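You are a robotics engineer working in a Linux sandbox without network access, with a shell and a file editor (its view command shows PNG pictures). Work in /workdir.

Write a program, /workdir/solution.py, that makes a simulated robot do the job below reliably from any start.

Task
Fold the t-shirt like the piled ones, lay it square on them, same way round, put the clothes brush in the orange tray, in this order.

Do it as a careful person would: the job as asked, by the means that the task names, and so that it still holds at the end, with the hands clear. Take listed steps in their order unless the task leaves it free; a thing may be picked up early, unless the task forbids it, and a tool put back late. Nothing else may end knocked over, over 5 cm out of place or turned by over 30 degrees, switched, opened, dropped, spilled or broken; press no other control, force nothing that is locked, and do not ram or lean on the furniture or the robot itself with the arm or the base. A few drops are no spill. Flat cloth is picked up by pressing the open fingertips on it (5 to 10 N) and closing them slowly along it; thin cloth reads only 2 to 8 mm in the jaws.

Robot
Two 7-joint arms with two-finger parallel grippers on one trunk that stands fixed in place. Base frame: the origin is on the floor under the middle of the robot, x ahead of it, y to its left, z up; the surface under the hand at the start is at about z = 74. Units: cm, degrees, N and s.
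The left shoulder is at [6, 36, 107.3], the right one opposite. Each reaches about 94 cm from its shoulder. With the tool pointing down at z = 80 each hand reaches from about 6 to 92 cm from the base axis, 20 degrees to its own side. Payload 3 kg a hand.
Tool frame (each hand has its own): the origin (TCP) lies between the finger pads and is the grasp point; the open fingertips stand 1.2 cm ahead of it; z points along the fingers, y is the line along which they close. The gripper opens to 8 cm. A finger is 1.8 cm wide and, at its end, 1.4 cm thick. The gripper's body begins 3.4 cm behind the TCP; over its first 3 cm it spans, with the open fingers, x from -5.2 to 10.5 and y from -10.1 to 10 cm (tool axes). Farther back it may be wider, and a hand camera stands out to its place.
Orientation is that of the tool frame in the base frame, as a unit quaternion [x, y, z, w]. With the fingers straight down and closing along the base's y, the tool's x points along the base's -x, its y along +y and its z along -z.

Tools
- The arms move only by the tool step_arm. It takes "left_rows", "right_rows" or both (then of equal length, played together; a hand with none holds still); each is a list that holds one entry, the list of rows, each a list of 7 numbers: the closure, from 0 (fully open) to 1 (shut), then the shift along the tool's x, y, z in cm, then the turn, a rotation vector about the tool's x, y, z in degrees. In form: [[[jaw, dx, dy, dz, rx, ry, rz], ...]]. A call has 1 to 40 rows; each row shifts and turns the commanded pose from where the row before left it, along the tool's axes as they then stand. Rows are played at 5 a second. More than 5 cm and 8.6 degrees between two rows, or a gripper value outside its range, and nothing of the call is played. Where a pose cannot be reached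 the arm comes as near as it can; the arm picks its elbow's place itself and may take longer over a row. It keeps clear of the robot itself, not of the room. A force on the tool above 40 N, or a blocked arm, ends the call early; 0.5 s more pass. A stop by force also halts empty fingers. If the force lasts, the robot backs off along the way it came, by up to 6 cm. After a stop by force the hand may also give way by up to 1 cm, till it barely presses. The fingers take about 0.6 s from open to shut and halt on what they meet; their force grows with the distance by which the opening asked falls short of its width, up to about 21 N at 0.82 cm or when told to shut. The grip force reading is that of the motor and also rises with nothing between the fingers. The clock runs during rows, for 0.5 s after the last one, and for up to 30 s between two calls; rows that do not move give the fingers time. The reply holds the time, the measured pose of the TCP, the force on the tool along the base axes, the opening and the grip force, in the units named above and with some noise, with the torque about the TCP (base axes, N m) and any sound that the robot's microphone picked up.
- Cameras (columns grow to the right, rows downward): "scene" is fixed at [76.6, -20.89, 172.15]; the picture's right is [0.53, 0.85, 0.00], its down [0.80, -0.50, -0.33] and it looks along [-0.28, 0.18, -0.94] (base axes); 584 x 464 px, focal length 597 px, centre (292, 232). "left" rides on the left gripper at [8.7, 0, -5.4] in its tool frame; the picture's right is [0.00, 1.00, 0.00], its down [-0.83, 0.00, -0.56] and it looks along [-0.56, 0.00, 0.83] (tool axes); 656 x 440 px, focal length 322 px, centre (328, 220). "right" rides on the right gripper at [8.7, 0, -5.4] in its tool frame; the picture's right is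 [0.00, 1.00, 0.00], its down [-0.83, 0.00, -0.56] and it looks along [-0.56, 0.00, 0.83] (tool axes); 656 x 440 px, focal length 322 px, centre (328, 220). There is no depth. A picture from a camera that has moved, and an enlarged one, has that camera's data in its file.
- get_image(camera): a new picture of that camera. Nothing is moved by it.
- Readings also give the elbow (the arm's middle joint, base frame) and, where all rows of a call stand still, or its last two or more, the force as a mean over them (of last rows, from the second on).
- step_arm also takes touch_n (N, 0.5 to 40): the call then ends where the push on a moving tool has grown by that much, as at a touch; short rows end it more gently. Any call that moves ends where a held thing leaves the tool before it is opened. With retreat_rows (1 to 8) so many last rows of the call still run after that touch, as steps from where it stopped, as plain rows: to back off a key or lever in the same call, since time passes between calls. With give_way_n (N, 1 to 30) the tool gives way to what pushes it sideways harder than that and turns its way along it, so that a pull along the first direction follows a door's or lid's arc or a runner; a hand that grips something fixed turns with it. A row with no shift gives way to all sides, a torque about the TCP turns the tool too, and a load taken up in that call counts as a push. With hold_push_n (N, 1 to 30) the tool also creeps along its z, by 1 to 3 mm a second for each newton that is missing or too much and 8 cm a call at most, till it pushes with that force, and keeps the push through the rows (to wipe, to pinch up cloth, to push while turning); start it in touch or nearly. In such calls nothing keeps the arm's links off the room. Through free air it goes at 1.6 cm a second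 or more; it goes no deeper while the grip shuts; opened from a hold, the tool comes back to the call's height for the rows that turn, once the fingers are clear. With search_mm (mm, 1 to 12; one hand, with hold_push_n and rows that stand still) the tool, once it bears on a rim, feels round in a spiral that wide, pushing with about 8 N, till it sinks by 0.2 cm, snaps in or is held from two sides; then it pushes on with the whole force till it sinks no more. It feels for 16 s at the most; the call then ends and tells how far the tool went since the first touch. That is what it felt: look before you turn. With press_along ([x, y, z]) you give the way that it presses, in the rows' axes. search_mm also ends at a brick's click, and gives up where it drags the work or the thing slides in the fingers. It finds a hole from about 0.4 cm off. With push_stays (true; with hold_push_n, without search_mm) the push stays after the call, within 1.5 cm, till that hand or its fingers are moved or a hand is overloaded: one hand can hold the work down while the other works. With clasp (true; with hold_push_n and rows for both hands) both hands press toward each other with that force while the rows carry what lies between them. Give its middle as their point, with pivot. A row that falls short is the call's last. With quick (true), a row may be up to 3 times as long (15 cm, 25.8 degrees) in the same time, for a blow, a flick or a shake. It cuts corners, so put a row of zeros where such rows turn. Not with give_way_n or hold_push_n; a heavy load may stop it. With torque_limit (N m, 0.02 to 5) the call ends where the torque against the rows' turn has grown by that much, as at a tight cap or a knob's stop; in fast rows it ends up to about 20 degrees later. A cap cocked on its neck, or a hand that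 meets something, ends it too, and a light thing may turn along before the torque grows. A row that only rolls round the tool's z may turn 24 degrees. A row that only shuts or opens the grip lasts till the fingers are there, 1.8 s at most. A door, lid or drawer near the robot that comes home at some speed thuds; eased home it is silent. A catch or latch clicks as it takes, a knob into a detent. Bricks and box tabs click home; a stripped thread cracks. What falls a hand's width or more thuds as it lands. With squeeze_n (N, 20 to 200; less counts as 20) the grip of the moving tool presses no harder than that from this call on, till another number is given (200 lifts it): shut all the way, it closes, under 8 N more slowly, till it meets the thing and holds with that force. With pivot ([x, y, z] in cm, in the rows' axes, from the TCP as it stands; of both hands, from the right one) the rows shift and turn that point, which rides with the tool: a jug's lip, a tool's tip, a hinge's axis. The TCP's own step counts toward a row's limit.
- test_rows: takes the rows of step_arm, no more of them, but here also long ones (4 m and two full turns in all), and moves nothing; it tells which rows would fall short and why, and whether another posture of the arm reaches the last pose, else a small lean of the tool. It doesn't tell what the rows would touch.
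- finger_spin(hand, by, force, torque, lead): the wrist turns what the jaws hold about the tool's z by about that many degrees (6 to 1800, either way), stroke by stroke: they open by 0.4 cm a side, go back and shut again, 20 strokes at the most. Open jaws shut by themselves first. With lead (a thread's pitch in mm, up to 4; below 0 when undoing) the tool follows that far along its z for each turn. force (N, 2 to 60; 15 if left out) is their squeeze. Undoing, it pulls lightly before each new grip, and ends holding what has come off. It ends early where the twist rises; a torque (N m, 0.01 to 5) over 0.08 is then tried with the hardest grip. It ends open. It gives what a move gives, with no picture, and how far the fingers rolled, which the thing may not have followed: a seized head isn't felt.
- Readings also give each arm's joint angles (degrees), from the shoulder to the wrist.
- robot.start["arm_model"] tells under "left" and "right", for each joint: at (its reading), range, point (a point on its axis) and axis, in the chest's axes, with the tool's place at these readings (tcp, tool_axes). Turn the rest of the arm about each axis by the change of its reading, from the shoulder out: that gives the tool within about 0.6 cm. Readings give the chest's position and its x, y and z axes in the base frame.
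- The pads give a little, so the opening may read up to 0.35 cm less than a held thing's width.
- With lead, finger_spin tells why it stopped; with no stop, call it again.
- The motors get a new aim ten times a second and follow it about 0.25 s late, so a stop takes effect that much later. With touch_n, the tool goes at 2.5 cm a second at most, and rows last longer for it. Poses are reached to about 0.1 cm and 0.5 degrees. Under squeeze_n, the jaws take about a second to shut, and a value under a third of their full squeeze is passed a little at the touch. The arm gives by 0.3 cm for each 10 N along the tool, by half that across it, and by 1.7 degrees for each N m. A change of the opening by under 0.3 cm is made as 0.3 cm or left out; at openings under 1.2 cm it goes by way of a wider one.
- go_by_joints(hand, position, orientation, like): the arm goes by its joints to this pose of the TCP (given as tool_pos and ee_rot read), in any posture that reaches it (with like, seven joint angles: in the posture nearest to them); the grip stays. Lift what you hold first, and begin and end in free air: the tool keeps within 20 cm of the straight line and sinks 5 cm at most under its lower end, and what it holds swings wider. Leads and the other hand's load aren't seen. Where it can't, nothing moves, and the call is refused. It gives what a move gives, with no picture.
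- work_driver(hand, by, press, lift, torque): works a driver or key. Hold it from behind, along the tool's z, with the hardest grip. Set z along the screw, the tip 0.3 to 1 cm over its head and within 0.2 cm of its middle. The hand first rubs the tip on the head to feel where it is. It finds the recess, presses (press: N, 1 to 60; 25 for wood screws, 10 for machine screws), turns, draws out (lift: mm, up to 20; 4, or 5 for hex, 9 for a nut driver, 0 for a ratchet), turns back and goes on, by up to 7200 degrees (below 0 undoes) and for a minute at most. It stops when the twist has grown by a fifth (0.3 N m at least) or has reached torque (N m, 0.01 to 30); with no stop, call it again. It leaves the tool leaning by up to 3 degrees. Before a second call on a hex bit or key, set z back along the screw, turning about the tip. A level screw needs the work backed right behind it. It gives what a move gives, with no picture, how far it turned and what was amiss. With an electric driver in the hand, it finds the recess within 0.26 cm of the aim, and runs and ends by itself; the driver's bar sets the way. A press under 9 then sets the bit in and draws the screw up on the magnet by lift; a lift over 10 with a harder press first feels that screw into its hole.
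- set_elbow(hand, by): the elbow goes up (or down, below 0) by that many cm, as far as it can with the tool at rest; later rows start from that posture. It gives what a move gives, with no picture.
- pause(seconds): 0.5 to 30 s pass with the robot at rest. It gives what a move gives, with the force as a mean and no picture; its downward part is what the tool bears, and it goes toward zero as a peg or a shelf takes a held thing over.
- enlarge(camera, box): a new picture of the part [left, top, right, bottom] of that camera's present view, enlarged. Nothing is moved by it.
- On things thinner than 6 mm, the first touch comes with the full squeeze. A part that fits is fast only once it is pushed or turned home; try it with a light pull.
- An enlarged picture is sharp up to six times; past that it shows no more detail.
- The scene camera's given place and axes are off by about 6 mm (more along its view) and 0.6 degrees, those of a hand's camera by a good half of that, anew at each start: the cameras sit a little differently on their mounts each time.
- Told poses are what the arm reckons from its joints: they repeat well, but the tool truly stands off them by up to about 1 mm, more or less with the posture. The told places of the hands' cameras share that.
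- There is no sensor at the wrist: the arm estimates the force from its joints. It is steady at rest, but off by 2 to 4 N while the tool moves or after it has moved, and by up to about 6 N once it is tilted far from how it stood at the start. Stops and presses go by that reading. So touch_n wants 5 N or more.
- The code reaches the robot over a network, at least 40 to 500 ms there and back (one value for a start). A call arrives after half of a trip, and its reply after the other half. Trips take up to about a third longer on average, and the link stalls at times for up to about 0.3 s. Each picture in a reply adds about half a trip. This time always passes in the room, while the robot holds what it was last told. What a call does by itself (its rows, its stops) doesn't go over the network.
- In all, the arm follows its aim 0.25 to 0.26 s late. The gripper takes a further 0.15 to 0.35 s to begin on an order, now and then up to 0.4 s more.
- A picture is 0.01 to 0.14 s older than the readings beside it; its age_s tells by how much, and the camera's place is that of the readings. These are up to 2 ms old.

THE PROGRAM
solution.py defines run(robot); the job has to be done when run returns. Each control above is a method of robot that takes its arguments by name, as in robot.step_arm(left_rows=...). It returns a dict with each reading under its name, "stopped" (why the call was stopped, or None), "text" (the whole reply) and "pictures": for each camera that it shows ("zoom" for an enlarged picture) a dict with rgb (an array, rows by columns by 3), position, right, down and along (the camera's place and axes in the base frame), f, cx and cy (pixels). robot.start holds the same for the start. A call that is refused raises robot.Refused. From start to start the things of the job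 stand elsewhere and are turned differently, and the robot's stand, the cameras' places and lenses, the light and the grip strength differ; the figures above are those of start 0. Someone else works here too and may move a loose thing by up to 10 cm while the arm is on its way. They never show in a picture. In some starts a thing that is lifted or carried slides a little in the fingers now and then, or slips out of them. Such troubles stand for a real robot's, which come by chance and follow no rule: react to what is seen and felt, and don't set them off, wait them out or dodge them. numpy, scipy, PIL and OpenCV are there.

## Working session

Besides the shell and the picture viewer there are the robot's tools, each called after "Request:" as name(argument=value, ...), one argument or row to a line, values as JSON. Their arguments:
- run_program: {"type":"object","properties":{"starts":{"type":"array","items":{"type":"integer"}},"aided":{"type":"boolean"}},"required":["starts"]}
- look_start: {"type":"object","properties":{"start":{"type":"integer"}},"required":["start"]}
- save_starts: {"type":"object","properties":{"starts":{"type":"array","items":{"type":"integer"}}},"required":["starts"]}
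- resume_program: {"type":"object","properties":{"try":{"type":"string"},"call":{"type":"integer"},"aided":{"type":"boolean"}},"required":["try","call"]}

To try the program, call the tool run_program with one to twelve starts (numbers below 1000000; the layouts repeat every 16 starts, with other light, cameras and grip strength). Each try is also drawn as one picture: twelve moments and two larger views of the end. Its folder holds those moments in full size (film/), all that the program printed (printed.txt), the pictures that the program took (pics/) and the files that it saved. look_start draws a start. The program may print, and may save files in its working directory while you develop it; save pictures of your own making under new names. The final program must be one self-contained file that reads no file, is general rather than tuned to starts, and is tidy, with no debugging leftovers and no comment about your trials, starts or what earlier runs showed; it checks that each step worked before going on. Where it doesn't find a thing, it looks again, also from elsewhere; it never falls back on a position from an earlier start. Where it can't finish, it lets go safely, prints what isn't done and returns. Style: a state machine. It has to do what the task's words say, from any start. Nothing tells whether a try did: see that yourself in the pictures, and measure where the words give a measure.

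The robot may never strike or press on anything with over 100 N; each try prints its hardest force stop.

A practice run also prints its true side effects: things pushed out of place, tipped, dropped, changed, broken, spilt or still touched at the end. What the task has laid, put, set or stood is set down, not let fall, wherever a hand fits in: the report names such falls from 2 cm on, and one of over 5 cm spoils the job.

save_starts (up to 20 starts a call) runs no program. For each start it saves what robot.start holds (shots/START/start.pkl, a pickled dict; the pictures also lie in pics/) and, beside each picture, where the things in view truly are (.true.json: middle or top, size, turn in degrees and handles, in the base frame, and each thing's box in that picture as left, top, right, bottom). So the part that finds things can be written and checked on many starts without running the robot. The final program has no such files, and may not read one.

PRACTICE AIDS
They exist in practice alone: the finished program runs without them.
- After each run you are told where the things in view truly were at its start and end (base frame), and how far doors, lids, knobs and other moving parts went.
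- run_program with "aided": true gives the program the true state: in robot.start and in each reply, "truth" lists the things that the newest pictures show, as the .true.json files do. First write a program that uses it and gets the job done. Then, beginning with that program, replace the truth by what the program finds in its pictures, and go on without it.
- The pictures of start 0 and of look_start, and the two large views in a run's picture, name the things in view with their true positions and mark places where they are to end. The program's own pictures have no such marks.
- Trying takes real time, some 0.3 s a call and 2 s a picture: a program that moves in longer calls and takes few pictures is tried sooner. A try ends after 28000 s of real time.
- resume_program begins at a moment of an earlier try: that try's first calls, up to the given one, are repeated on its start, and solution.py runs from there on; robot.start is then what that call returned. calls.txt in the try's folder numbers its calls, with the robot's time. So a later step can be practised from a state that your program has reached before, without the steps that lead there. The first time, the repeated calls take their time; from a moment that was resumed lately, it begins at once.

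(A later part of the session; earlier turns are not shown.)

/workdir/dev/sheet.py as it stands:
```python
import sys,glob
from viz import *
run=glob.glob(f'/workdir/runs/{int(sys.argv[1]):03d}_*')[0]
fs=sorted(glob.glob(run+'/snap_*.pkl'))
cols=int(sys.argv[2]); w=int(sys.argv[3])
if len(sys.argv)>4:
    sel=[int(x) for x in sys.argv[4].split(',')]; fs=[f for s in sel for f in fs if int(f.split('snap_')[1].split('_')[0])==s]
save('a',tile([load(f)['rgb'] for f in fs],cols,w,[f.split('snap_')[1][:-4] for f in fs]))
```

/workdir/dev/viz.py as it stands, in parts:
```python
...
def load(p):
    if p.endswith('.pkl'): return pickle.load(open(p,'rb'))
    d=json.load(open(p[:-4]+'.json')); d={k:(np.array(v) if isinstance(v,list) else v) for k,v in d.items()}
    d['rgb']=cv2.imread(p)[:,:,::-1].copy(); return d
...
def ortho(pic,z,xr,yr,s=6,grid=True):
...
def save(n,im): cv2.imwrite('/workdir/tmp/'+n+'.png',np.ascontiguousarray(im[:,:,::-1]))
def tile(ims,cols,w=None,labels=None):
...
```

Request:
run_program(
  starts=[9,25,41,57,73,89],
  aided=true,
)

```text
start 9: the program ran to its end; ended at 53 s after 22 calls; force stops 0; side effects: none; picture: runs/031_start9/film.png
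truly, at the start (base frame, cm): purple t-shirt middle [56.8, -19.4, 75.1], its own corners (two of the hem, then the upper outer ends) [[55.0, -5.6, 77.4], [86.7, -15.1, 74.2], [47.6, 11.1, 74.1], [57.4, -52.8, 74.1]], the middle of its top edge [35.2, -25.2, 74.2], 53% lying open; clothes brush middle [55.2, 24.8, 75.8], turned 75.0 degrees; crew tray top [72.0, 25.0, 74.4], turned -90.0 degrees; orange tray middle [72.0, 25.0, 75.7], turned -90.0 degrees
truly, at the end (base frame, cm): purple t-shirt middle [55.9, -19.7, 75.0], its own corners (two of the hem, then the upper outer ends) [[54.6, -6.0, 77.3], [86.5, -15.1, 74.2], [47.4, 11.0, 74.1], [55.6, -53.1, 74.1]], the middle of its top edge [34.2, -25.1, 74.2], 53% lying open; clothes brush middle [76.0, 43.9, 75.8], turned 90.0 degrees; crew tray top [72.0, 25.0, 74.4], turned -90.0 degrees; folded purple t-shirt middle [58.2, -72.1, 78.9], turned -79.0 degrees; folded purple t-shirt middle [58.2, -71.5, 76.9], turned -78.0 degrees; folded purple t-shirt middle [57.8, -72.2, 75.0], turned -80.0 degrees
.99,76.26] Fz=-0.7 w=3.76 j=[2,53,-10,86,12,42,77] r:[45.0,-41.94,99.95] Fz=0.5 w=8.01 j=[6,-22,-15,152,-8,49,-63]
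(16s) [jaw] t=12.9 stop=None l:[75.99,43.97,76.29] Fz=0.9 w=7.99 j=[2,53,-10,86,12,42,77] r:[44.99,-41.93,99.96] Fz=0.6 w=8.01 j=[6,-22,-15,152,-8,49,-63]
(23s) [go] t=17.7 stop=None l:[50.0,9.99,94.97] Fz=-0.1 w=7.99 j=[12,4,19,134,-2,43,-28] r:[44.98,-41.92,99.97] Fz=0.2 w=8.01 j=[6,-22,-15,152,-8,49,-63]
(37s) [go] t=20.8 stop=None l:[36.23,-9.55,75.6] Fz=1.8 w=4.8 j=[34,36,19,124,-28,24,-32] r:[38.66,-40.49,75.59] Fz=0.3 w=4.8 j=[1,18,1,162,42,-1,-157]
(90s) [pinch] t=23.2 stop=None l:[36.28,-9.53,75.47] Fz=4.6 w=0.0 j=[34,36,19,124,-29,24,-32] r:[38.67,-40.35,75.41] Fz=11.3 w=0.0 j=[-1,19,4,162,42,-2,-158]
(124s) [go] t=29.8 stop=None l:[34.1,26.52,142.95] Fz=-1.3 w=0.0 j=[2,-32,9,94,5,118,-101] r:[34.45,-3.86,143.04] Fz=0.5 w=0.0 j=[43,-9,5,74,1,116,-65]
   truth {'centre': [55.9, -19.7, 75.0], 'corners': [[86.5, -15.1, 74.2], [49.5, 12.7, 74.3], [32.4, -33.0, 74.2], [57.0, -53.0, 74.1]], 'top_z': 79.6, 'own_corners': [[54.6, -6.0, 77.3], [86.5, -15.1, 74.2], [47.4, 11.0, 74.1], [55.6, -53.1, 74.1]], 'lies_open': 0.53, 'neck': [34.2, -25.1, 74.2]}
(137s) [go] t=38.9 stop=None l:[70.15,26.47,108.4] Fz=-1.6 w=0.0 j=[2,17,8,94,-3,69,-103] r:[70.09,-3.9,108.2] Fz=0.3 w=0.0 j=[32,32,-7,72,4,77,-88]
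   truth {'centre': [55.9, -19.7, 75.0], 'corners': [[86.5, -15.1, 74.2], [49.5, 12.7, 74.3], [32.4, -33.0, 74.2], [57.0, -53.0, 74.1]], 'top_z': 79.6, 'own_corners': [[54.6, -6.0, 77.3], [86.5, -15.1, 74.2], [47.4, 11.0, 74.1], [55.6, -53.1, 74.1]], 'lies_open': 0.53, 'neck': [34.2, -25.1, 74.2]}
(145s) [go] t=45.0 stop=None l:[36.49,26.66,76.99] Fz=1.0 w=0.0 j=[14,13,-1,167,-16,0,-84] r:[36.45,-3.82,77.07] Fz=0.2 w=0.0 j=[48,22,-1,146,2,12,-68]
(149s) [jaw] t=47.3 stop=None l:[36.49,26.64,76.97] Fz=0.1 w=4.0 j=[14,14,-1,167,-16,-1,-84] r:[36.39,-3.74,77.08] Fz=0.3 w=4.0 j=[48,22,-1,146,2,12,-68]
(154s) [go] t=51.9 stop=None l:[48.13,11.93,117.96] Fz=-0.7 w=4.0 j=[-6,-6,31,106,9,93,24] r:[46.11,-72.09,117.89] Fz=0.4 w=4.0 j=[-3,4,-37,97,-7,92,-40]
   truth {'centre': [55.9, -19.7, 75.0], 'corners': [[86.5, -15.1, 74.2], [49.5, 12.7, 74.3], [32.4, -33.0, 74.2], [57.0, -53.0, 74.1]], 'top_z': 79.6, 'own_corners': [[54.6, -6.0, 77.3], [86.5, -15.1, 74.2], [47.4, 11.0, 74.1], [55.6, -53.1, 74.1]], 'lies_open': 0.53, 'neck': [34.2, -25.1, 74.2]}
   pile [58.2, -72.1, 78.9] -79.0 0
   pile [58.2, -71.5, 76.9] -78.0 0
   pile [57.8, -72.2, 75.0] -80.0 0

start 25: the program ran to its end; ended at 45 s after 22 calls; force stops 0; side effects: none; picture: runs/031_start25/film.png
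truly, at the start (base frame, cm): purple t-shirt middle [56.8, -19.4, 75.1], its own corners (two of the hem, then the upper outer ends) [[55.0, -5.6, 77.4], [86.7, -15.1, 74.2], [47.6, 11.1, 74.1], [57.4, -52.8, 74.1]], the middle of its top edge [35.2, -25.2, 74.2], 53% lying open; clothes brush middle [55.2, 24.8, 75.8], turned 75.0 degrees; crew tray top [72.0, 25.0, 74.4], turned -90.0 degrees; orange tray middle [72.0, 25.0, 75.7], turned -90.0 degrees
truly, at the end (base frame, cm): purple t-shirt middle [47.7, 29.4, 76.6], its own corners (two of the hem, then the upper outer ends) [[46.0, 28.1, 75.0], [32.6, 34.8, 74.6], [54.0, 40.1, 76.1], [35.4, 27.7, 79.5]], the middle of its top edge [50.5, 33.6, 77.1], 18% lying open; clothes brush middle [76.0, 43.9, 75.8], turned 90.0 degrees; crew tray top [72.0, 25.0, 74.4], turned -90.0 degrees; folded purple t-shirt middle [58.2, -72.1, 78.9], turned -79.0 degrees; folded purple t-shirt middle [58.2, -71.5, 76.9], turned -78.0 degrees; folded purple t-shirt middle [57.8, -72.2, 75.0], turned -80.0 degrees
ne l:[75.97,43.96,76.29] Fz=0.2 w=3.76 j=[0,52,-8,86,9,42,78] r:[44.95,-41.97,99.97] Fz=0.9 w=8.02 j=[6,-22,-15,152,-8,49,-63]
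(15s) [jaw] t=11.9 stop=None l:[75.98,43.95,76.28] Fz=0.8 w=8.02 j=[0,52,-8,86,9,42,78] r:[44.95,-41.97,99.97] Fz=1.0 w=8.02 j=[6,-22,-15,152,-8,49,-63]
(21s) [go] t=16.6 stop=None l:[49.99,9.94,95.02] Fz=0.9 w=8.02 j=[7,4,23,134,-2,43,-28] r:[44.96,-41.96,99.98] Fz=0.5 w=8.02 j=[6,-22,-15,152,-8,49,-63]
(34s) [go] t=19.2 stop=None l:[37.59,-5.91,75.58] Fz=2.4 w=4.79 j=[29,34,20,128,-32,22,-33] r:[40.38,-43.73,75.58] Fz=1.3 w=4.79 j=[1,20,-5,158,40,3,-160]
(84s) [pinch] t=21.0 stop=None l:[37.62,-5.94,75.48] Fz=5.9 w=0.23 j=[29,34,20,128,-32,22,-33] r:[40.36,-43.7,75.44] Fz=5.1 w=0.0 j=[2,20,-5,158,39,3,-160]
(208s) [go] t=26.8 stop=None l:[33.94,30.21,141.4] Fz=0.0 w=0.23 j=[-3,-35,7,99,5,116,-108] r:[33.89,-7.41,141.57] Fz=0.1 w=0.0 j=[40,-17,4,84,1,113,-69]
   truth {'centre': [34.9, 28.8, 103.4], 'corners': [[48.9, 22.9, 74.5], [38.1, 37.8, 123.6], [25.7, 36.0, 118.0], [34.8, 18.9, 88.8]], 'top_z': 141.4, 'own_corners': [[48.6, 29.4, 75.6], [33.2, 31.7, 77.7], [38.1, 37.7, 124.9], [27.3, 27.7, 87.2]], 'lies_open': 0.08, 'neck': [28.6, 32.5, 124.7]}
(278s) [go] t=33.9 stop=None l:[70.36,29.97,106.86] Fz=1.1 w=0.23 j=[-2,17,9,96,-3,67,-106] r:[70.29,-7.32,106.76] Fz=0.4 w=0.0 j=[30,29,-8,79,4,72,-91]
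   truth {'centre': [53.9, 29.4, 80.9], 'corners': [[76.0, 34.8, 85.7], [32.3, 37.7, 75.6], [37.6, 20.0, 75.6], [77.9, 29.8, 88.7]], 'top_z': 106.9, 'own_corners': [[48.6, 28.5, 75.2], [33.8, 34.1, 75.1], [77.9, 29.9, 90.0], [37.3, 27.1, 80.1]], 'lies_open': 0.2, 'neck': [64.7, 34.6, 91.6]}
(330s) [go] t=38.8 stop=None l:[37.97,30.04,77.15] Fz=4.6 w=0.23 j=[6,13,0,166,-14,0,-92] r:[38.04,-7.39,77.01] Fz=0.4 w=0.0 j=[44,21,-2,149,3,10,-73]
(350s) [jaw] t=40.2 stop=None l:[37.96,30.04,77.1] Fz=3.3 w=3.99 j=[6,13,0,166,-14,0,-92] r:[38.05,-7.4,77.02] Fz=0.3 w=3.99 j=[44,21,-2,149,3,10,-73]
(371s) [go] t=44.4 stop=None l:[48.07,12.03,117.92] Fz=0.6 w=4.03 j=[-16,-7,40,106,11,93,23] r:[46.03,-72.08,117.76] Fz=0.0 w=3.99 j=[-4,4,-36,97,-7,91,-39]
   truth {'centre': [47.7, 29.4, 76.6], 'corners': [[62.2, 24.5, 76.6], [59.9, 39.5, 76.7], [30.7, 38.0, 75.2], [35.1, 20.0, 75.2]], 'top_z': 81.2, 'own_corners': [[46.0, 28.1, 75.0], [32.6, 34.8, 74.6], [54.0, 40.1, 76.1], [35.4, 27.7, 79.5]], 'lies_open': 0.18, 'neck': [50.5, 33.6, 77.1]}
   pile [58.2, -72.1, 78.9] -79.0 0
   pile [58.2, -71.5, 76.9] -78.0 0
   pile [57.8, -72.2, 75.0] -80.0 0

start 41: the program ran to its end; ended at 49 s after 22 calls; force stops 0; side effects: none; picture: runs/031_start41/film.png
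truly, at the start (base frame, cm): purple t-shirt middle [56.8, -19.4, 75.1], its own corners (two of the hem, then the upper outer ends) [[55.0, -5.6, 77.4], [86.7, -15.1, 74.2], [47.6, 11.1, 74.1], [57.4, -52.8, 74.1]], the middle of its top edge [35.2, -25.2, 74.2], 53% lying open; clothes brush middle [55.2, 24.8, 75.8], turned 75.0 degrees; crew tray top [72.0, 25.0, 74.4], turned -90.0 degrees; orange tray middle [72.0, 25.0, 75.7], turned -90.0 degrees
truly, at the end (base frame, cm): purple t-shirt middle [46.3, 31.1, 76.6], its own corners (two of the hem, then the upper outer ends) [[43.0, 28.8, 74.5], [37.2, 30.7, 74.6], [51.3, 40.0, 74.9], [29.4, 32.9, 78.6]], the middle of its top edge [55.6, 37.9, 75.0], 18% lying open; clothes brush middle [76.0, 44.0, 75.8], turned 90.0 degrees; crew tray top [72.0, 25.0, 74.4], turned -90.0 degrees; folded purple t-shirt middle [58.2, -72.1, 78.9], turned -79.0 degrees; folded purple t-shirt middle [58.2, -71.5, 76.9], turned -78.0 degrees; folded purple t-shirt middle [57.8, -72.2, 75.0], turned -80.0 degrees
e l:[75.94,44.0,76.24] Fz=-1.0 w=3.76 j=[1,52,-8,86,10,42,78] r:[44.98,-41.97,100.05] Fz=-1.1 w=8.0 j=[4,-22,-12,152,-6,49,-64]
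(16s) [jaw] t=12.4 stop=None l:[75.96,44.01,76.29] Fz=-0.4 w=8.0 j=[0,52,-8,86,10,42,78] r:[44.97,-41.97,100.05] Fz=-1.1 w=8.0 j=[4,-22,-12,152,-6,49,-64]
(21s) [go] t=17.1 stop=None l:[50.08,9.9,94.9] Fz=-1.3 w=8.0 j=[10,4,21,133,-2,43,-27] r:[44.97,-41.95,100.05] Fz=-0.1 w=8.0 j=[4,-22,-12,152,-6,49,-64]
(35s) [go] t=19.5 stop=None l:[38.13,-3.86,75.54] Fz=1.9 w=4.8 j=[29,32,18,131,-29,20,-13] r:[41.33,-45.69,75.53] Fz=-0.4 w=4.8 j=[-3,20,-5,157,29,4,-132]
(93s) [pinch] t=21.8 stop=None l:[38.29,-3.84,75.46] Fz=6.7 w=0.28 j=[29,33,18,131,-29,20,-14] r:[41.39,-45.69,75.44] Fz=6.3 w=0.0 j=[-5,20,-4,157,30,3,-132]
(226s) [go] t=28.1 stop=None l:[33.81,31.98,140.7] Fz=-0.9 w=0.28 j=[0,-36,4,101,3,115,-86] r:[33.99,-9.18,140.59] Fz=0.1 w=0.0 j=[29,-20,10,89,4,111,-50]
   truth {'centre': [34.9, 29.8, 102.2], 'corners': [[50.5, 27.2, 76.8], [30.7, 42.0, 113.7], [27.9, 33.2, 90.0], [35.5, 19.7, 89.2]], 'top_z': 140.3, 'own_corners': [[44.9, 29.6, 75.8], [38.6, 30.2, 77.6], [35.3, 40.0, 125.4], [28.2, 32.0, 83.5]], 'lies_open': 0.08, 'neck': [30.9, 38.2, 120.9]}
(307s) [go] t=36.4 stop=None l:[70.24,31.82,105.89] Fz=-0.3 w=0.3 j=[0,17,4,97,-1,66,-86] r:[70.17,-9.25,105.7] Fz=-0.4 w=0.0 j=[23,27,-1,82,1,71,-68]
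   truth {'centre': [51.4, 31.0, 80.9], 'corners': [[70.2, 29.5, 103.0], [70.4, 37.8, 89.9], [29.4, 35.0, 74.5], [34.7, 22.4, 76.1]], 'top_z': 105.5, 'own_corners': [[44.9, 29.2, 74.5], [38.4, 30.8, 74.5], [70.4, 37.8, 89.9], [32.1, 33.5, 80.0]], 'lies_open': 0.2, 'neck': [63.7, 39.0, 87.9]}
(378s) [go] t=41.6 stop=None l:[39.03,31.93,77.13] Fz=7.0 w=0.3 j=[5,14,1,166,-6,0,-78] r:[38.98,-9.47,77.04] Fz=0.5 w=0.0 j=[35,20,3,150,-5,10,-48]
(406s) [jaw] t=43.5 stop=None l:[38.98,31.94,77.28] Fz=5.0 w=3.94 j=[5,14,1,166,-6,0,-78] r:[38.97,-9.46,77.06] Fz=-1.1 w=4.0 j=[36,20,2,150,-6,10,-47]
(428s) [go] t=48.4 stop=None l:[48.53,11.7,117.39] Fz=0.0 w=4.0 j=[-1,-4,27,106,8,93,25] r:[45.91,-72.17,117.68] Fz=-1.0 w=4.0 j=[-12,4,-28,97,-8,91,-39]
   truth {'centre': [46.3, 31.1, 76.6], 'corners': [[61.8, 24.8, 76.5], [59.0, 42.4, 75.0], [28.0, 35.4, 75.7], [32.9, 22.3, 75.6]], 'top_z': 81.2, 'own_corners': [[43.0, 28.8, 74.5], [37.2, 30.7, 74.6], [51.3, 40.0, 74.9], [29.4, 32.9, 78.6]], 'lies_open': 0.18, 'neck': [55.6, 37.9, 75.0]}
   pile [58.2, -72.1, 78.9] -79.0 0
   pile [58.2, -71.5, 76.9] -78.0 0
   pile [57.8, -72.2, 75.0] -80.0 0

start 57: the program ran to its end; ended at 52 s after 22 calls; force stops 0; side effects: none; picture: runs/031_start57/film.png
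truly, at the start (base frame, cm): purple t-shirt middle [56.8, -19.4, 75.1], its own corners (two of the hem, then the upper outer ends) [[55.0, -5.6, 77.4], [86.7, -15.1, 74.2], [47.6, 11.1, 74.1], [57.4, -52.8, 74.1]], the middle of its top edge [35.2, -25.2, 74.2], 53% lying open; clothes brush middle [55.2, 24.8, 75.8], turned 75.0 degrees; crew tray top [72.0, 25.0, 74.4], turned -90.0 degrees; orange tray middle [72.0, 25.0, 75.7], turned -90.0 degrees
truly, at the end (base frame, cm): purple t-shirt middle [55.5, -19.6, 75.1], its own corners (two of the hem, then the upper outer ends) [[53.8, -5.8, 77.4], [85.7, -14.7, 74.2], [46.2, 10.7, 74.1], [55.7, -52.9, 74.1]], the middle of its top edge [33.7, -25.3, 74.2], 53% lying open; clothes brush middle [76.3, 43.9, 75.8], turned 90.0 degrees; crew tray top [72.0, 25.0, 74.4], turned -90.0 degrees; folded purple t-shirt middle [58.2, -72.1, 78.9], turned -79.0 degrees; folded purple t-shirt middle [58.2, -71.5, 76.9], turned -78.0 degrees; folded purple t-shirt middle [57.8, -72.2, 75.0], turned -80.0 degrees
6.42] Fz=-1.8 w=3.75 j=[1,52,-9,86,11,42,77] r:[45.03,-42.02,100.03] Fz=-1.1 w=8.0 j=[4,-22,-13,152,-6,49,-64]
(19s) [jaw] t=13.4 stop=None l:[76.07,43.95,76.4] Fz=-1.0 w=8.0 j=[1,52,-9,86,11,42,77] r:[45.03,-42.02,100.03] Fz=-1.2 w=8.0 j=[4,-22,-13,152,-6,49,-64]
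(25s) [go] t=18.2 stop=None l:[50.06,9.94,94.93] Fz=-0.8 w=8.0 j=[11,4,20,134,-2,43,-28] r:[45.04,-42.01,100.03] Fz=-1.9 w=8.0 j=[4,-22,-13,152,-6,49,-64]
(63s) [go] t=21.4 stop=None l:[37.08,-7.87,75.58] Fz=0.1 w=4.81 j=[34,35,18,126,-27,23,-12] r:[39.68,-41.9,75.58] Fz=0.4 w=4.81 j=[-3,18,-1,162,27,0,-124]
(101s) [pinch] t=23.5 stop=None l:[37.08,-7.91,75.46] Fz=4.6 w=0.0 j=[34,35,18,126,-27,22,-12] r:[39.72,-41.88,75.48] Fz=5.8 w=0.0 j=[-3,19,0,162,27,-1,-124]
(136s) [go] t=30.1 stop=None l:[33.97,28.02,142.01] Fz=0.6 w=0.0 j=[3,-34,6,97,4,117,-80] r:[34.06,-5.43,142.09] Fz=0.4 w=0.0 j=[34,-13,10,80,3,114,-45]
   truth {'centre': [55.5, -19.6, 75.1], 'corners': [[85.7, -14.7, 74.2], [48.3, 12.4, 74.2], [32.2, -33.2, 74.2], [57.0, -52.8, 74.1]], 'top_z': 79.7, 'own_corners': [[53.8, -5.8, 77.4], [85.7, -14.7, 74.2], [46.2, 10.7, 74.1], [55.7, -52.9, 74.1]], 'lies_open': 0.53, 'neck': [33.7, -25.3, 74.2]}
(149s) [go] t=38.6 stop=None l:[70.15,27.96,107.47] Fz=-0.9 w=0.0 j=[3,17,5,95,-2,68,-82] r:[70.15,-5.25,107.53] Fz=0.7 w=0.0 j=[26,30,-1,75,1,74,-65]
   truth {'centre': [55.5, -19.6, 75.1], 'corners': [[85.7, -14.7, 74.2], [48.3, 12.4, 74.2], [32.2, -33.2, 74.2], [57.0, -52.8, 74.1]], 'top_z': 79.7, 'own_corners': [[53.8, -5.8, 77.4], [85.7, -14.7, 74.2], [46.2, 10.7, 74.1], [55.7, -52.9, 74.1]], 'lies_open': 0.53, 'neck': [33.7, -25.3, 74.2]}
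(159s) [go] t=45.0 stop=None l:[37.59,27.97,76.93] Fz=0.8 w=0.0 j=[11,14,0,166,-10,0,-68] r:[37.58,-5.57,77.02] Fz=-0.5 w=0.0 j=[41,22,2,147,-3,11,-44]
(162s) [jaw] t=46.4 stop=None l:[37.59,27.96,76.93] Fz=0.9 w=4.0 j=[11,14,0,166,-10,0,-68] r:[37.57,-5.56,77.02] Fz=-0.4 w=4.0 j=[42,22,1,147,-4,12,-43]
(167s) [go] t=50.7 stop=None l:[47.9,12.12,118.05] Fz=-0.2 w=4.0 j=[-3,-6,28,107,9,92,24] r:[46.34,-72.22,117.62] Fz=0.1 w=4.0 j=[-8,5,-32,96,-7,92,-39]
   truth {'centre': [55.5, -19.6, 75.1], 'corners': [[85.7, -14.7, 74.2], [48.3, 12.4, 74.2], [32.2, -33.2, 74.2], [57.0, -52.8, 74.1]], 'top_z': 79.7, 'own_corners': [[53.8, -5.8, 77.4], [85.7, -14.7, 74.2], [46.2, 10.7, 74.1], [55.7, -52.9, 74.1]], 'lies_open': 0.53, 'neck': [33.7, -25.3, 74.2]}
   pile [58.2, -72.1, 78.9] -79.0 0
   pile [58.2, -71.5, 76.9] -78.0 0
   pile [57.8, -72.2, 75.0] -80.0 0

start 73: the program ran to its end; ended at 54 s after 22 calls; force stops 0; side effects: none; picture: runs/031_start73/film.png
truly, at the start (base frame, cm): purple t-shirt middle [56.8, -19.4, 75.1], its own corners (two of the hem, then the upper outer ends) [[55.0, -5.6, 77.4], [86.7, -15.1, 74.2], [47.6, 11.1, 74.1], [57.4, -52.8, 74.1]], the middle of its top edge [35.2, -25.2, 74.2], 53% lying open; clothes brush middle [55.2, 24.8, 75.8], turned 75.0 degrees; crew tray top [72.0, 25.0, 74.4], turned -90.0 degrees; orange tray middle [72.0, 25.0, 75.7], turned -90.0 degrees
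truly, at the end (base frame, cm): purple t-shirt middle [53.0, 11.7, 75.4], its own corners (two of the hem, then the upper outer ends) [[38.6, -11.4, 74.2], [39.6, 25.1, 74.2], [58.8, 22.9, 74.5], [57.0, -6.9, 75.3]], the middle of its top edge [35.1, 12.1, 74.5], 37% lying open; clothes brush middle [76.0, 44.0, 75.8], turned 90.0 degrees; crew tray top [72.0, 25.0, 74.4], turned -90.0 degrees; folded purple t-shirt middle [58.2, -72.1, 78.9], turned -79.0 degrees; folded purple t-shirt middle [58.2, -71.5, 76.9], turned -78.0 degrees; folded purple t-shirt middle [57.8, -72.2, 75.0], turned -80.0 degrees
.99,76.24] Fz=-2.2 w=3.75 j=[0,53,-8,86,10,42,78] r:[45.1,-41.99,99.98] Fz=-1.2 w=8.01 j=[1,-21,-10,152,-5,49,-65]
(16s) [jaw] t=13.3 stop=None l:[76.02,43.98,76.29] Fz=-1.8 w=7.98 j=[0,52,-8,86,10,42,78] r:[45.09,-41.99,99.99] Fz=-0.6 w=8.01 j=[1,-21,-10,152,-5,49,-65]
(22s) [go] t=18.0 stop=None l:[50.06,10.0,94.94] Fz=-1.6 w=7.98 j=[7,4,24,134,-2,42,-28] r:[45.09,-41.98,99.99] Fz=1.0 w=8.01 j=[1,-21,-10,152,-5,49,-65]
(62s) [go] t=21.7 stop=None l:[36.92,-10.59,75.52] Fz=0.1 w=4.79 j=[40,36,14,122,-20,24,75] r:[39.11,-39.08,75.59] Fz=1.4 w=4.79 j=[-5,18,0,164,-1,-2,-9]
(205s) [pinch] t=27.7 stop=None l:[37.08,-10.84,75.47] Fz=6.8 w=0.39 j=[41,36,14,122,-21,24,75] r:[39.09,-39.07,75.48] Fz=6.9 w=0.36 j=[-6,18,1,164,-1,-2,-9]
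(275s) [go] t=33.4 stop=None l:[34.03,24.98,142.3] Fz=-2.5 w=0.36 j=[13,-32,5,95,2,117,18] r:[33.63,-2.42,142.13] Fz=0.1 w=0.36 j=[14,-11,30,76,6,114,46]
   truth {'centre': [35.8, 11.3, 113.6], 'corners': [[41.6, 29.6, 114.7], [33.5, 31.2, 116.3], [33.8, -8.4, 120.6], [39.2, -6.4, 78.6]], 'top_z': 143.2, 'own_corners': [[34.0, -7.3, 78.1], [38.4, 25.4, 78.1], [31.5, 23.4, 119.8], [33.8, -8.4, 120.6]], 'lies_open': 0.09, 'neck': [31.5, 11.0, 141.0]}
(333s) [go] t=40.9 stop=None l:[70.04,25.18,107.61] Fz=0.4 w=0.39 j=[9,18,0,94,0,69,10] r:[70.18,-2.5,107.7] Fz=1.6 w=0.36 j=[14,35,20,69,-12,78,33]
   truth {'centre': [63.9, 11.6, 85.0], 'corners': [[71.8, -7.8, 88.5], [72.8, 31.3, 80.4], [36.6, 26.9, 74.5], [39.2, -10.8, 74.9]], 'top_z': 108.4, 'own_corners': [[39.2, -10.8, 74.9], [40.4, 25.1, 74.2], [66.5, 23.5, 85.2], [70.8, -8.9, 86.0]], 'lies_open': 0.41, 'neck': [67.9, 11.0, 106.3]}
(392s) [go] t=46.2 stop=None l:[37.38,25.39,76.98] Fz=0.9 w=0.39 j=[18,14,0,166,-5,0,22] r:[37.29,-2.87,76.89] Fz=-0.1 w=0.36 j=[26,24,16,143,-26,15,66]
(406s) [jaw] t=47.7 stop=None l:[37.35,25.39,76.98] Fz=0.3 w=3.98 j=[18,14,0,166,-5,0,22] r:[37.31,-2.89,76.91] Fz=-0.2 w=3.98 j=[26,24,16,143,-26,15,66]
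(419s) [go] t=52.8 stop=None l:[48.1,12.03,117.92] Fz=-2.0 w=3.98 j=[18,-5,9,107,8,92,26] r:[45.97,-71.93,117.96] Fz=0.4 w=3.98 j=[-20,3,-19,97,-8,92,-39]
   truth {'centre': [53.0, 11.7, 75.4], 'corners': [[68.4, -6.3, 75.7], [63.1, 32.2, 75.8], [35.7, 27.0, 74.2], [38.4, -11.7, 75.4]], 'top_z': 80.5, 'own_corners': [[38.6, -11.4, 74.2], [39.6, 25.1, 74.2], [58.8, 22.9, 74.5], [57.0, -6.9, 75.3]], 'lies_open': 0.37, 'neck': [35.1, 12.1, 74.5]}
   pile [58.2, -72.1, 78.9] -79.0 0
   pile [58.2, -71.5, 76.9] -78.0 0
   pile [57.8, -72.2, 75.0] -80.0 0

start 89: the program ran to its end; ended at 48 s after 22 calls; force stops 0; side effects: none; picture: runs/031_start89/film.png
truly, at the start (base frame, cm): purple t-shirt middle [56.8, -19.4, 75.1], its own corners (two of the hem, then the upper outer ends) [[55.0, -5.6, 77.4], [86.7, -15.1, 74.2], [47.6, 11.1, 74.1], [57.4, -52.8, 74.1]], the middle of its top edge [35.2, -25.2, 74.2], 53% lying open; clothes brush middle [55.2, 24.8, 75.8], turned 75.0 degrees; crew tray top [72.0, 25.0, 74.4], turned -90.0 degrees; orange tray middle [72.0, 25.0, 75.7], turned -90.0 degrees
truly, at the end (base frame, cm): purple t-shirt middle [43.4, 34.0, 76.5], its own corners (two of the hem, then the upper outer ends) [[42.2, 27.0, 76.6], [36.8, 34.5, 75.1], [50.0, 43.9, 76.0], [25.2, 32.6, 73.0]], the middle of its top edge [57.8, 40.8, 75.4], 18% lying open; clothes brush middle [76.0, 44.0, 75.8], turned 90.0 degrees; crew tray top [72.0, 25.0, 74.4], turned -90.0 degrees; folded purple t-shirt middle [58.2, -72.1, 78.9], turned -79.0 degrees; folded purple t-shirt middle [58.2, -71.5, 76.9], turned -78.0 degrees; folded purple t-shirt middle [57.8, -72.2, 75.0], turned -80.0 degrees
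,76.22] Fz=0.9 w=3.74 j=[0,53,-8,86,10,42,78] r:[45.07,-41.96,99.97] Fz=-0.3 w=7.99 j=[3,-22,-12,152,-6,49,-64]
(16s) [jaw] t=12.8 stop=None l:[76.02,43.99,76.25] Fz=1.6 w=7.99 j=[0,52,-8,86,10,42,78] r:[45.06,-41.96,99.97] Fz=-0.3 w=7.99 j=[3,-22,-12,152,-6,49,-64]
(23s) [go] t=17.6 stop=None l:[49.88,9.98,95.02] Fz=-1.3 w=7.99 j=[10,4,21,134,-2,42,-28] r:[45.05,-41.97,99.97] Fz=0.7 w=7.99 j=[3,-22,-12,152,-6,49,-64]
(60s) [go] t=21.1 stop=None l:[40.28,-0.57,75.55] Fz=1.2 w=4.79 j=[24,32,18,133,-30,20,-39] r:[43.78,-48.35,75.61] Fz=0.4 w=4.79 j=[-3,22,-9,152,29,8,-158]
(96s) [pinch] t=23.0 stop=None l:[40.33,-0.59,75.46] Fz=7.3 w=0.24 j=[24,32,18,133,-31,19,-39] r:[43.83,-48.37,75.47] Fz=5.9 w=0.0 j=[-4,22,-8,152,30,7,-158]
(216s) [go] t=29.2 stop=None l:[34.32,34.96,138.59] Fz=-1.1 w=0.24 j=[-6,-38,4,106,3,112,-115] r:[34.25,-12.16,138.2] Fz=2.0 w=0.0 j=[28,-25,8,97,4,108,-77]
   truth {'centre': [35.0, 33.6, 99.8], 'corners': [[49.7, 27.4, 76.1], [40.3, 42.1, 76.8], [28.0, 44.2, 108.6], [30.5, 24.4, 79.9]], 'top_z': 138.5, 'own_corners': [[45.1, 27.6, 77.1], [38.4, 34.8, 77.5], [37.9, 42.5, 129.0], [27.6, 33.5, 78.8]], 'lies_open': 0.09, 'neck': [29.8, 40.9, 115.8]}
(292s) [go] t=37.3 stop=None l:[70.23,34.92,103.61] Fz=0.9 w=0.24 j=[-3,18,5,100,-2,62,-111] r:[70.14,-12.35,103.59] Fz=-0.8 w=0.0 j=[20,26,0,88,0,66,-92]
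   truth {'centre': [48.2, 34.1, 80.6], 'corners': [[77.8, 36.5, 91.1], [74.1, 39.9, 88.3], [26.7, 32.5, 74.7], [30.8, 24.3, 74.5]], 'top_z': 103.5, 'own_corners': [[44.4, 27.2, 76.4], [38.7, 34.4, 75.1], [77.4, 37.7, 93.9], [26.7, 32.5, 74.7]], 'lies_open': 0.21, 'neck': [58.5, 41.5, 84.3]}
(345s) [go] t=42.1 stop=None l:[41.26,35.01,77.18] Fz=2.2 w=0.24 j=[-2,15,1,162,-8,3,-106] r:[41.09,-12.49,77.1] Fz=1.3 w=0.0 j=[32,20,2,150,-3,10,-77]
(363s) [jaw] t=43.4 stop=None l:[41.25,34.96,77.14] Fz=3.8 w=3.98 j=[-1,15,1,162,-8,3,-106] r:[41.11,-12.49,77.1] Fz=0.6 w=4.01 j=[31,20,2,150,-3,10,-77]
(387s) [go] t=47.4 stop=None l:[48.1,12.16,117.95] Fz=0.0 w=4.05 j=[-10,-6,35,107,10,93,23] r:[45.84,-72.03,117.9] Fz=-2.0 w=4.01 j=[-15,4,-25,97,-8,92,-39]
   truth {'centre': [43.4, 34.0, 76.5], 'corners': [[58.9, 28.8, 75.7], [59.4, 41.7, 75.9], [25.5, 33.2, 74.2], [29.1, 24.3, 73.7]], 'top_z': 80.6, 'own_corners': [[42.2, 27.0, 76.6], [36.8, 34.5, 75.1], [50.0, 43.9, 76.0], [25.2, 32.6, 73.0]], 'lies_open': 0.18, 'neck': [57.8, 40.8, 75.4]}
   pile [58.2, -72.1, 78.9] -79.0 0
   pile [58.2, -71.5, 76.9] -78.0 0
   pile [57.8, -72.2, 75.0] -80.0 0
```

```bash
cd /workdir/dev; python -c "
from viz import *
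import glob
r='../runs/031_start73/'
fs=sorted(glob.glob(r+'snap*.pkl')); print(fs)
ims=[load(f)['rgb'] for f in fs[1:5]]
ims.append(ortho(load(fs[5]),75,(20,90),(-35,60),6))
ims.append(load(fs[6])['rgb'])
save('a',tile(ims,3,560))
"
```

```text
['../runs/031_start73/snap_01__left.pkl', '../runs/031_start73/snap_02__left.pkl', '../runs/031_start73/snap_03__scene.pkl', '../runs/031_start73/snap_04__left.pkl', '../runs/031_start73/snap_05__scene.pkl', '../runs/031_start73/snap_06__left.pkl', '../runs/031_start73/snap_07__scene.pkl', '../runs/031_start73/snap_08__right.pkl']
```

View /workdir/tmp/a.png

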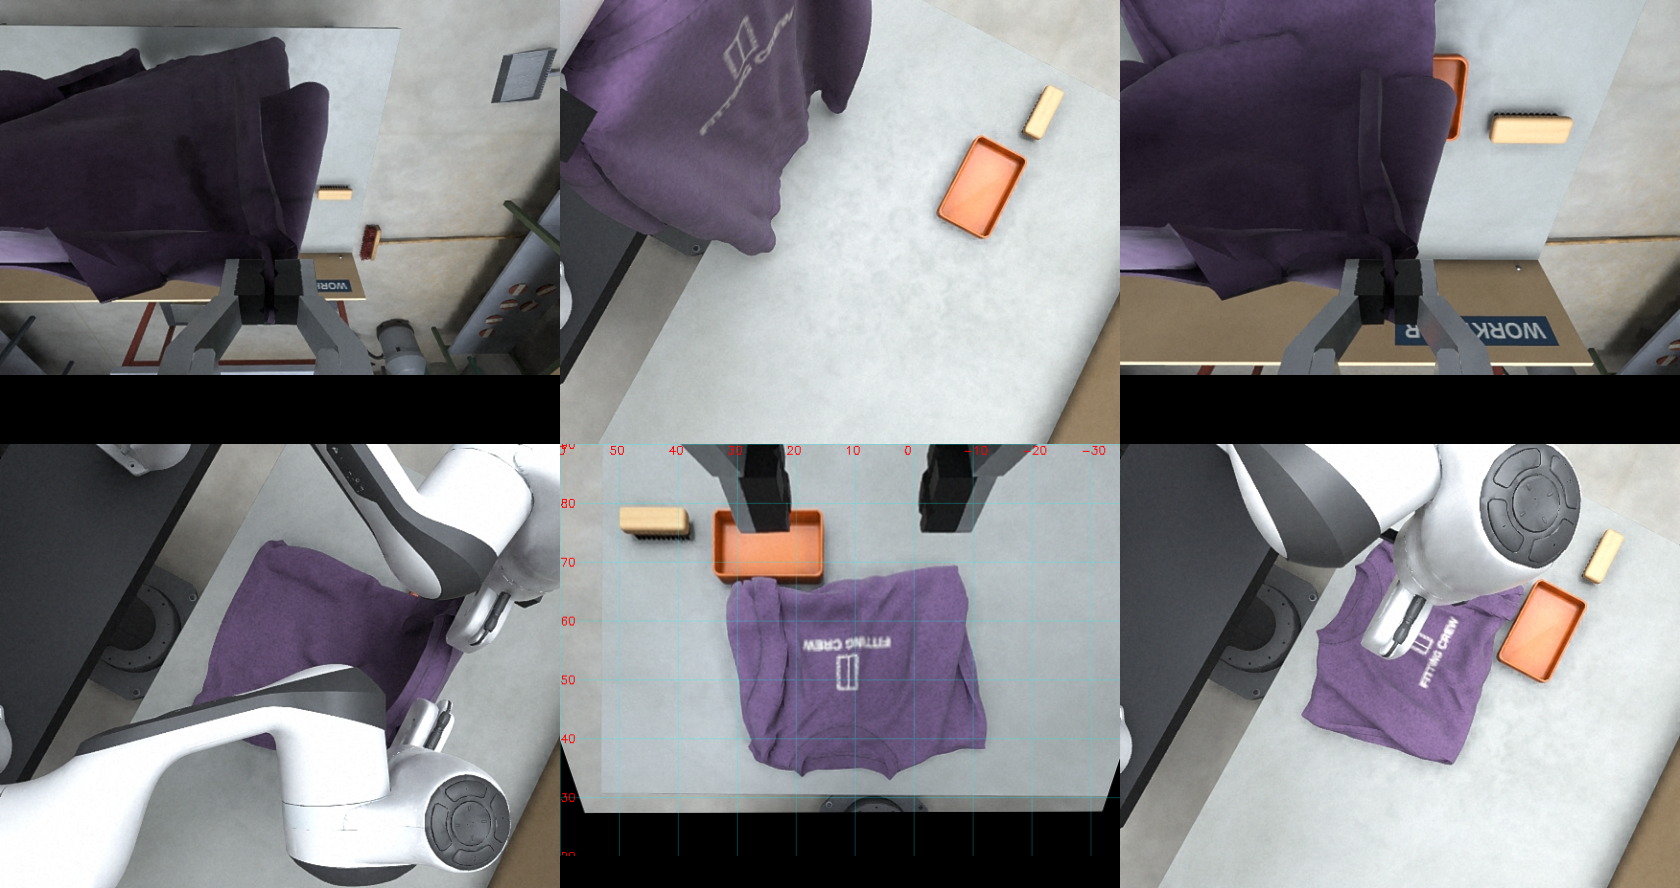

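```bash
cd /workdir/dev; cat ../runs/011_start9/solution.py | sed -n '/^def run/,$p'; cut -c1-200 ../runs/011_start9/printed.txt; python sheet.py 11 3 500; sed -n '/^def run/,$p' ../runs/023_start9/solution.py;  cut -c1-200 ../runs/023_start9/printed.txt; sed -n '/^def run/,$p' ../runs/024_start9/solution.py; cat ../runs/031_start73/calls.txt | tail -3
```

```text
def run(robot):
    g = Rig(robot)
    print(list(robot.start["pictures"]))
    edge = lambda y: np.interp(y, [-42, -30, -20, -9, 0], [70, 73.7, 75.8, 77, 78.3])
    for name, y, inset, yaw, jaw, push, kw in [("perp_straddle", -34, 1.2, 75, 0.3, 7, {}), ("perp_on", -22, 4.2, 80, 0.3, 7, {}), ("par_wide", -12, 1.8, 175, 0.0, 10, {}), ]:
        R = np.array([edge(y) - inset, y, 0])
        g.jaw["right"] = jaw
        o = ori(yaw)
        g.go(step=5, turn=8.5, right=[(up(R, 86), o), (up(R, 75.6), None)])
        g.pinch(["right"], push=push, **kw)
        g.go(step=3, right=[(up(R - [3, 0, 0], 85), None)])
        g.snap("right", name); g.zoom(up(R, 78), 70, name)
        g.go(step=3, right=[(up(R + [0.5, 0, 0], 76.5), None)])
        g.set_jaw({"right": 0.4}, 1)
['scene']
(46s) [go] t=37.1 stop=None l:[36.0, 10.0, 87.94] F=[1.3, 0.1, -1.6] w=0.42 r:[71.21, -34.18, 75.6] F=[-0.5, -0.6, -0.1] w=5.61
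(105s) [pinch] t=43.1 stop=None l:[35.97, 10.03, 87.94] F=[1.2, 0.2, -1.5] w=0.42 r:[71.21, -34.16, 75.41] F=[-1.4, 0.4, 6.8] w=0.46
(120s) [go] t=44.9 stop=None l:[35.97, 10.02, 87.94] F=[1.9, 0.9, -2.0] w=0.42 r:[68.2, -33.99, 84.66] F=[-0.2, -1.4, -1.0] w=0.44
(140s) [go] t=47.2 stop=None l:[35.97, 10.02, 87.94] F=[1.3, 0.3, -0.9] w=0.42 r:[71.79, -33.98, 76.55] F=[-1.8, -0.2, 0.6] w=0.44
(154s) [jaw] t=49.1 stop=None l:[35.98, 10.02, 87.94] F=[1.6, 0.7, -0.9] w=0.42 r:[71.78, -34.0, 76.48] F=[-1.8, -0.3, 0.4] w=4.82
(173s) [go] t=51.5 stop=None l:[36.0, 10.01, 87.93] F=[0.8, 0.6, 0.4] w=0.42 r:[71.17, -21.98, 75.6] F=[1.2, -1.0, -1.0] w=5.61
(197s) [pinch] t=54.6 stop=None l:[35.97, 10.03, 87.94] F=[1.2, 0.7, 0.2] w=0.42 r:[71.29, -21.94, 75.46] F=[-2.0, -1.7, 8.1] w=0.37
(211s) [go] t=56.4 stop=None l:[35.97, 10.01, 87.94] F=[1.6, 0.0, -0.4] w=0.42 r:[68.09, -22.06, 84.63] F=[-0.9, -1.2, 0.0] w=0.35
(231s) [go] t=58.8 stop=None l:[35.97, 10.03, 87.94] F=[0.9, 0.2, -0.3] w=0.42 r:[71.69, -21.93, 76.58] F=[-1.5, -2.3, 1.6] w=0.35
(244s) [jaw] t=60.6 stop=None l:[35.99, 10.02, 87.94] F=[1.1, 0.6, -0.7] w=0.42 r:[71.61, -21.98, 76.5] F=[-1.5, -1.6, 2.1] w=4.75
(274s) [go] t=64.6 stop=None l:[35.99, 10.02, 87.93] F=[2.0, 0.6, -1.1] w=0.42 r:[74.92, -12.04, 75.52] F=[-1.3, -0.3, 2.4] w=7.96
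(304s) [pinch] t=68.9 stop=None l:[35.96, 10.02, 87.94] F=[1.7, 0.6, -1.3] w=0.42 r:[75.1, -12.06, 75.4] F=[-2.7, -1.7, 9.9] w=0.33
(317s) [go] t=70.6 stop=None l:[36.0, 10.02, 87.93] F=[1.8, -0.6, -1.8] w=0.42 r:[71.65, -11.99, 84.29] F=[-0.6, -0.1, -1.8] w=0.33
(336s) [go] t=73.0 stop=None l:[35.97, 10.03, 87.94] F=[1.2, -0.6, -0.7] w=0.42 r:[75.45, -11.94, 76.68] F=[-1.7, -0.6, 0.6] w=0.33
(346s) [jaw] t=74.6 stop=None l:[35.98, 10.02, 87.94] F=[1.0, -0.6, -0.8] w=0.42 r:[75.46, -11.93, 76.6] F=[-1.3, -1.2, 0.6] w=4.77
def run(robot):
    g = Rig(robot)
    P = np.array([37.6, -20.3, 0])
    g.jaw["right"] = 0.0
    g.go(step=5, turn=8.5, right=[(up(P, 90), ori(90)), (up(P, 76.2), None)])
    g.pinch(["right"])
    g.go(step=3, right=[(up(P + [2, 0, 0], 84), None)])
    g.snap("scene")
    g.go(step=3, right=[(up(P + [14, -3, 0], 104), None), ([58, -35, 120], None)])
    g.snap("scene"); shirt_truth(g.snap("right"))
    a = 11; n = np.array([math.cos(math.radians(a)), math.sin(math.radians(a)), 0]); C = np.array([58.2, -72.1, 0])
    way = [W("right", up(C + n * s, z), 90 + a) for s, z in ((0, 120), (14, 119), (14, 115), (6, 106), (-5, 95), (-14, 86.5), (-17, 83))]
    g.go(step=3, right=way)
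    g.snap("scene")
    g.set_jaw({"right": 0.5}, 1)
    g.go(step=5, turn=8.5, right=[(up(g.pos("right"), 94), None), ([50, -72, 118], ori(0, -15))])
    shirt_truth(g.snap("right")); g.snap("scene")
(165s) [go] t=102.6 stop=None l:[44.99,30.01,110.04] Fz=-1.1 w=4.05 j=[-24,-25,28,135,12,78,-3] r:[37.72,-20.41,76.2] Fz=1.4 w=8.01 j=[42,18,-7,159,37,4,-91]
(199s) [pinch] t=106.4 stop=None l:[45.02,30.01,110.01] Fz=-2.3 w=4.05 j=[-24,-25,28,135,12,78,-3] r:[37.78,-20.35,75.61] Fz=5.9 w=0.46 j=[39,20,-4,159,38,2,-93]
(214s) [go] t=107.8 stop=None l:[45.03,30.03,110.0] Fz=-1.1 w=4.05 j=[-24,-25,28,135,12,78,-3] r:[39.65,-20.29,83.76] Fz=-0.9 w=0.46 j=[62,2,-36,162,3,17,-67]
(256s) [go] t=112.2 stop=None l:[45.03,30.01,110.0] Fz=0.1 w=4.05 j=[-24,-25,28,135,12,78,-3] r:[58.05,-34.95,119.95] Fz=-2.2 w=0.46 j=[51,-12,-46,108,-8,79,-82]
   truth {'centre': [58.0, -35.2, 100.2], 'corners': [[63.1, -23.7, 86.9], [56.7, -22.8, 88.3], [50.8, -41.9, 112.2], [65.7, -46.2, 89.3]], 'top_z': 121.5, 'own_corners': [[55.9, -29.1, 82.3], [54.1, 
(339s) [go] t=121.6 stop=None l:[45.02,30.02,110.01] Fz=-1.1 w=4.05 j=[-24,-25,28,135,12,78,-3] r:[41.26,-75.33,83.06] Fz=1.5 w=0.46 j=[6,34,-51,129,46,37,-180]
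(360s) [jaw] t=123.5 stop=None l:[45.03,30.0,110.01] Fz=-0.8 w=4.05 j=[-24,-25,28,135,12,78,-3] r:[41.29,-75.35,83.04] Fz=1.2 w=3.96 j=[6,34,-51,129,45,38,-180]
(372s) [go] t=127.3 stop=None l:[45.04,30.02,110.0] Fz=0.5 w=4.05 j=[-24,-25,28,135,12,78,-3] r:[50.0,-71.97,117.94] Fz=-0.1 w=3.96 j=[28,44,-93,87,31,101,-64]
   truth {'centre': [58.2, -71.8, 81.9], 'corners': [[73.3, -82.7, 81.4], [69.3, -54.6, 80.1], [40.0, -70.9, 82.1], [42.5, -81.0, 81.3]], 'top_z': 86.1, 'own_corners': [[69.2, -64.8, 80.0], [68.9, -76
def run(robot):
    g = Rig(robot)
    L, R = np.array([55.0, -3.8, 0]), np.array([55.0, -34.4, 0])
    g.jaw = {"left": 0.0, "right": 0.0}
    g.go(step=5, turn=8.5, left=[(up(L, 88), ori(0)), (up(L, 75.9), None)], right=[(up(R, 88), ori(0, 0, 5)), (up(R, 76.0), None)])
    g.snap("left"); g.snap("right")
    g.pinch(HANDS)
    g.snap("left"); g.snap("right")
    g.go(step=3, left=[(up(L + [0, 1, 0], 82), None), (up(L + [-4, 2, 0], 104), None)], right=[(up(R + [0, -1, 0], 82), ori(0)), (up(R + [-4, -2, 0], 104), None)])
    g.last = robot.pause(seconds=1.0); g.log("hold")
    g.snap("scene"); shirt_truth(g.snap("right")); g.snap("left")
20 53.0 s get_image
21 53.3 s get_image
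22 53.6 s get_image
```

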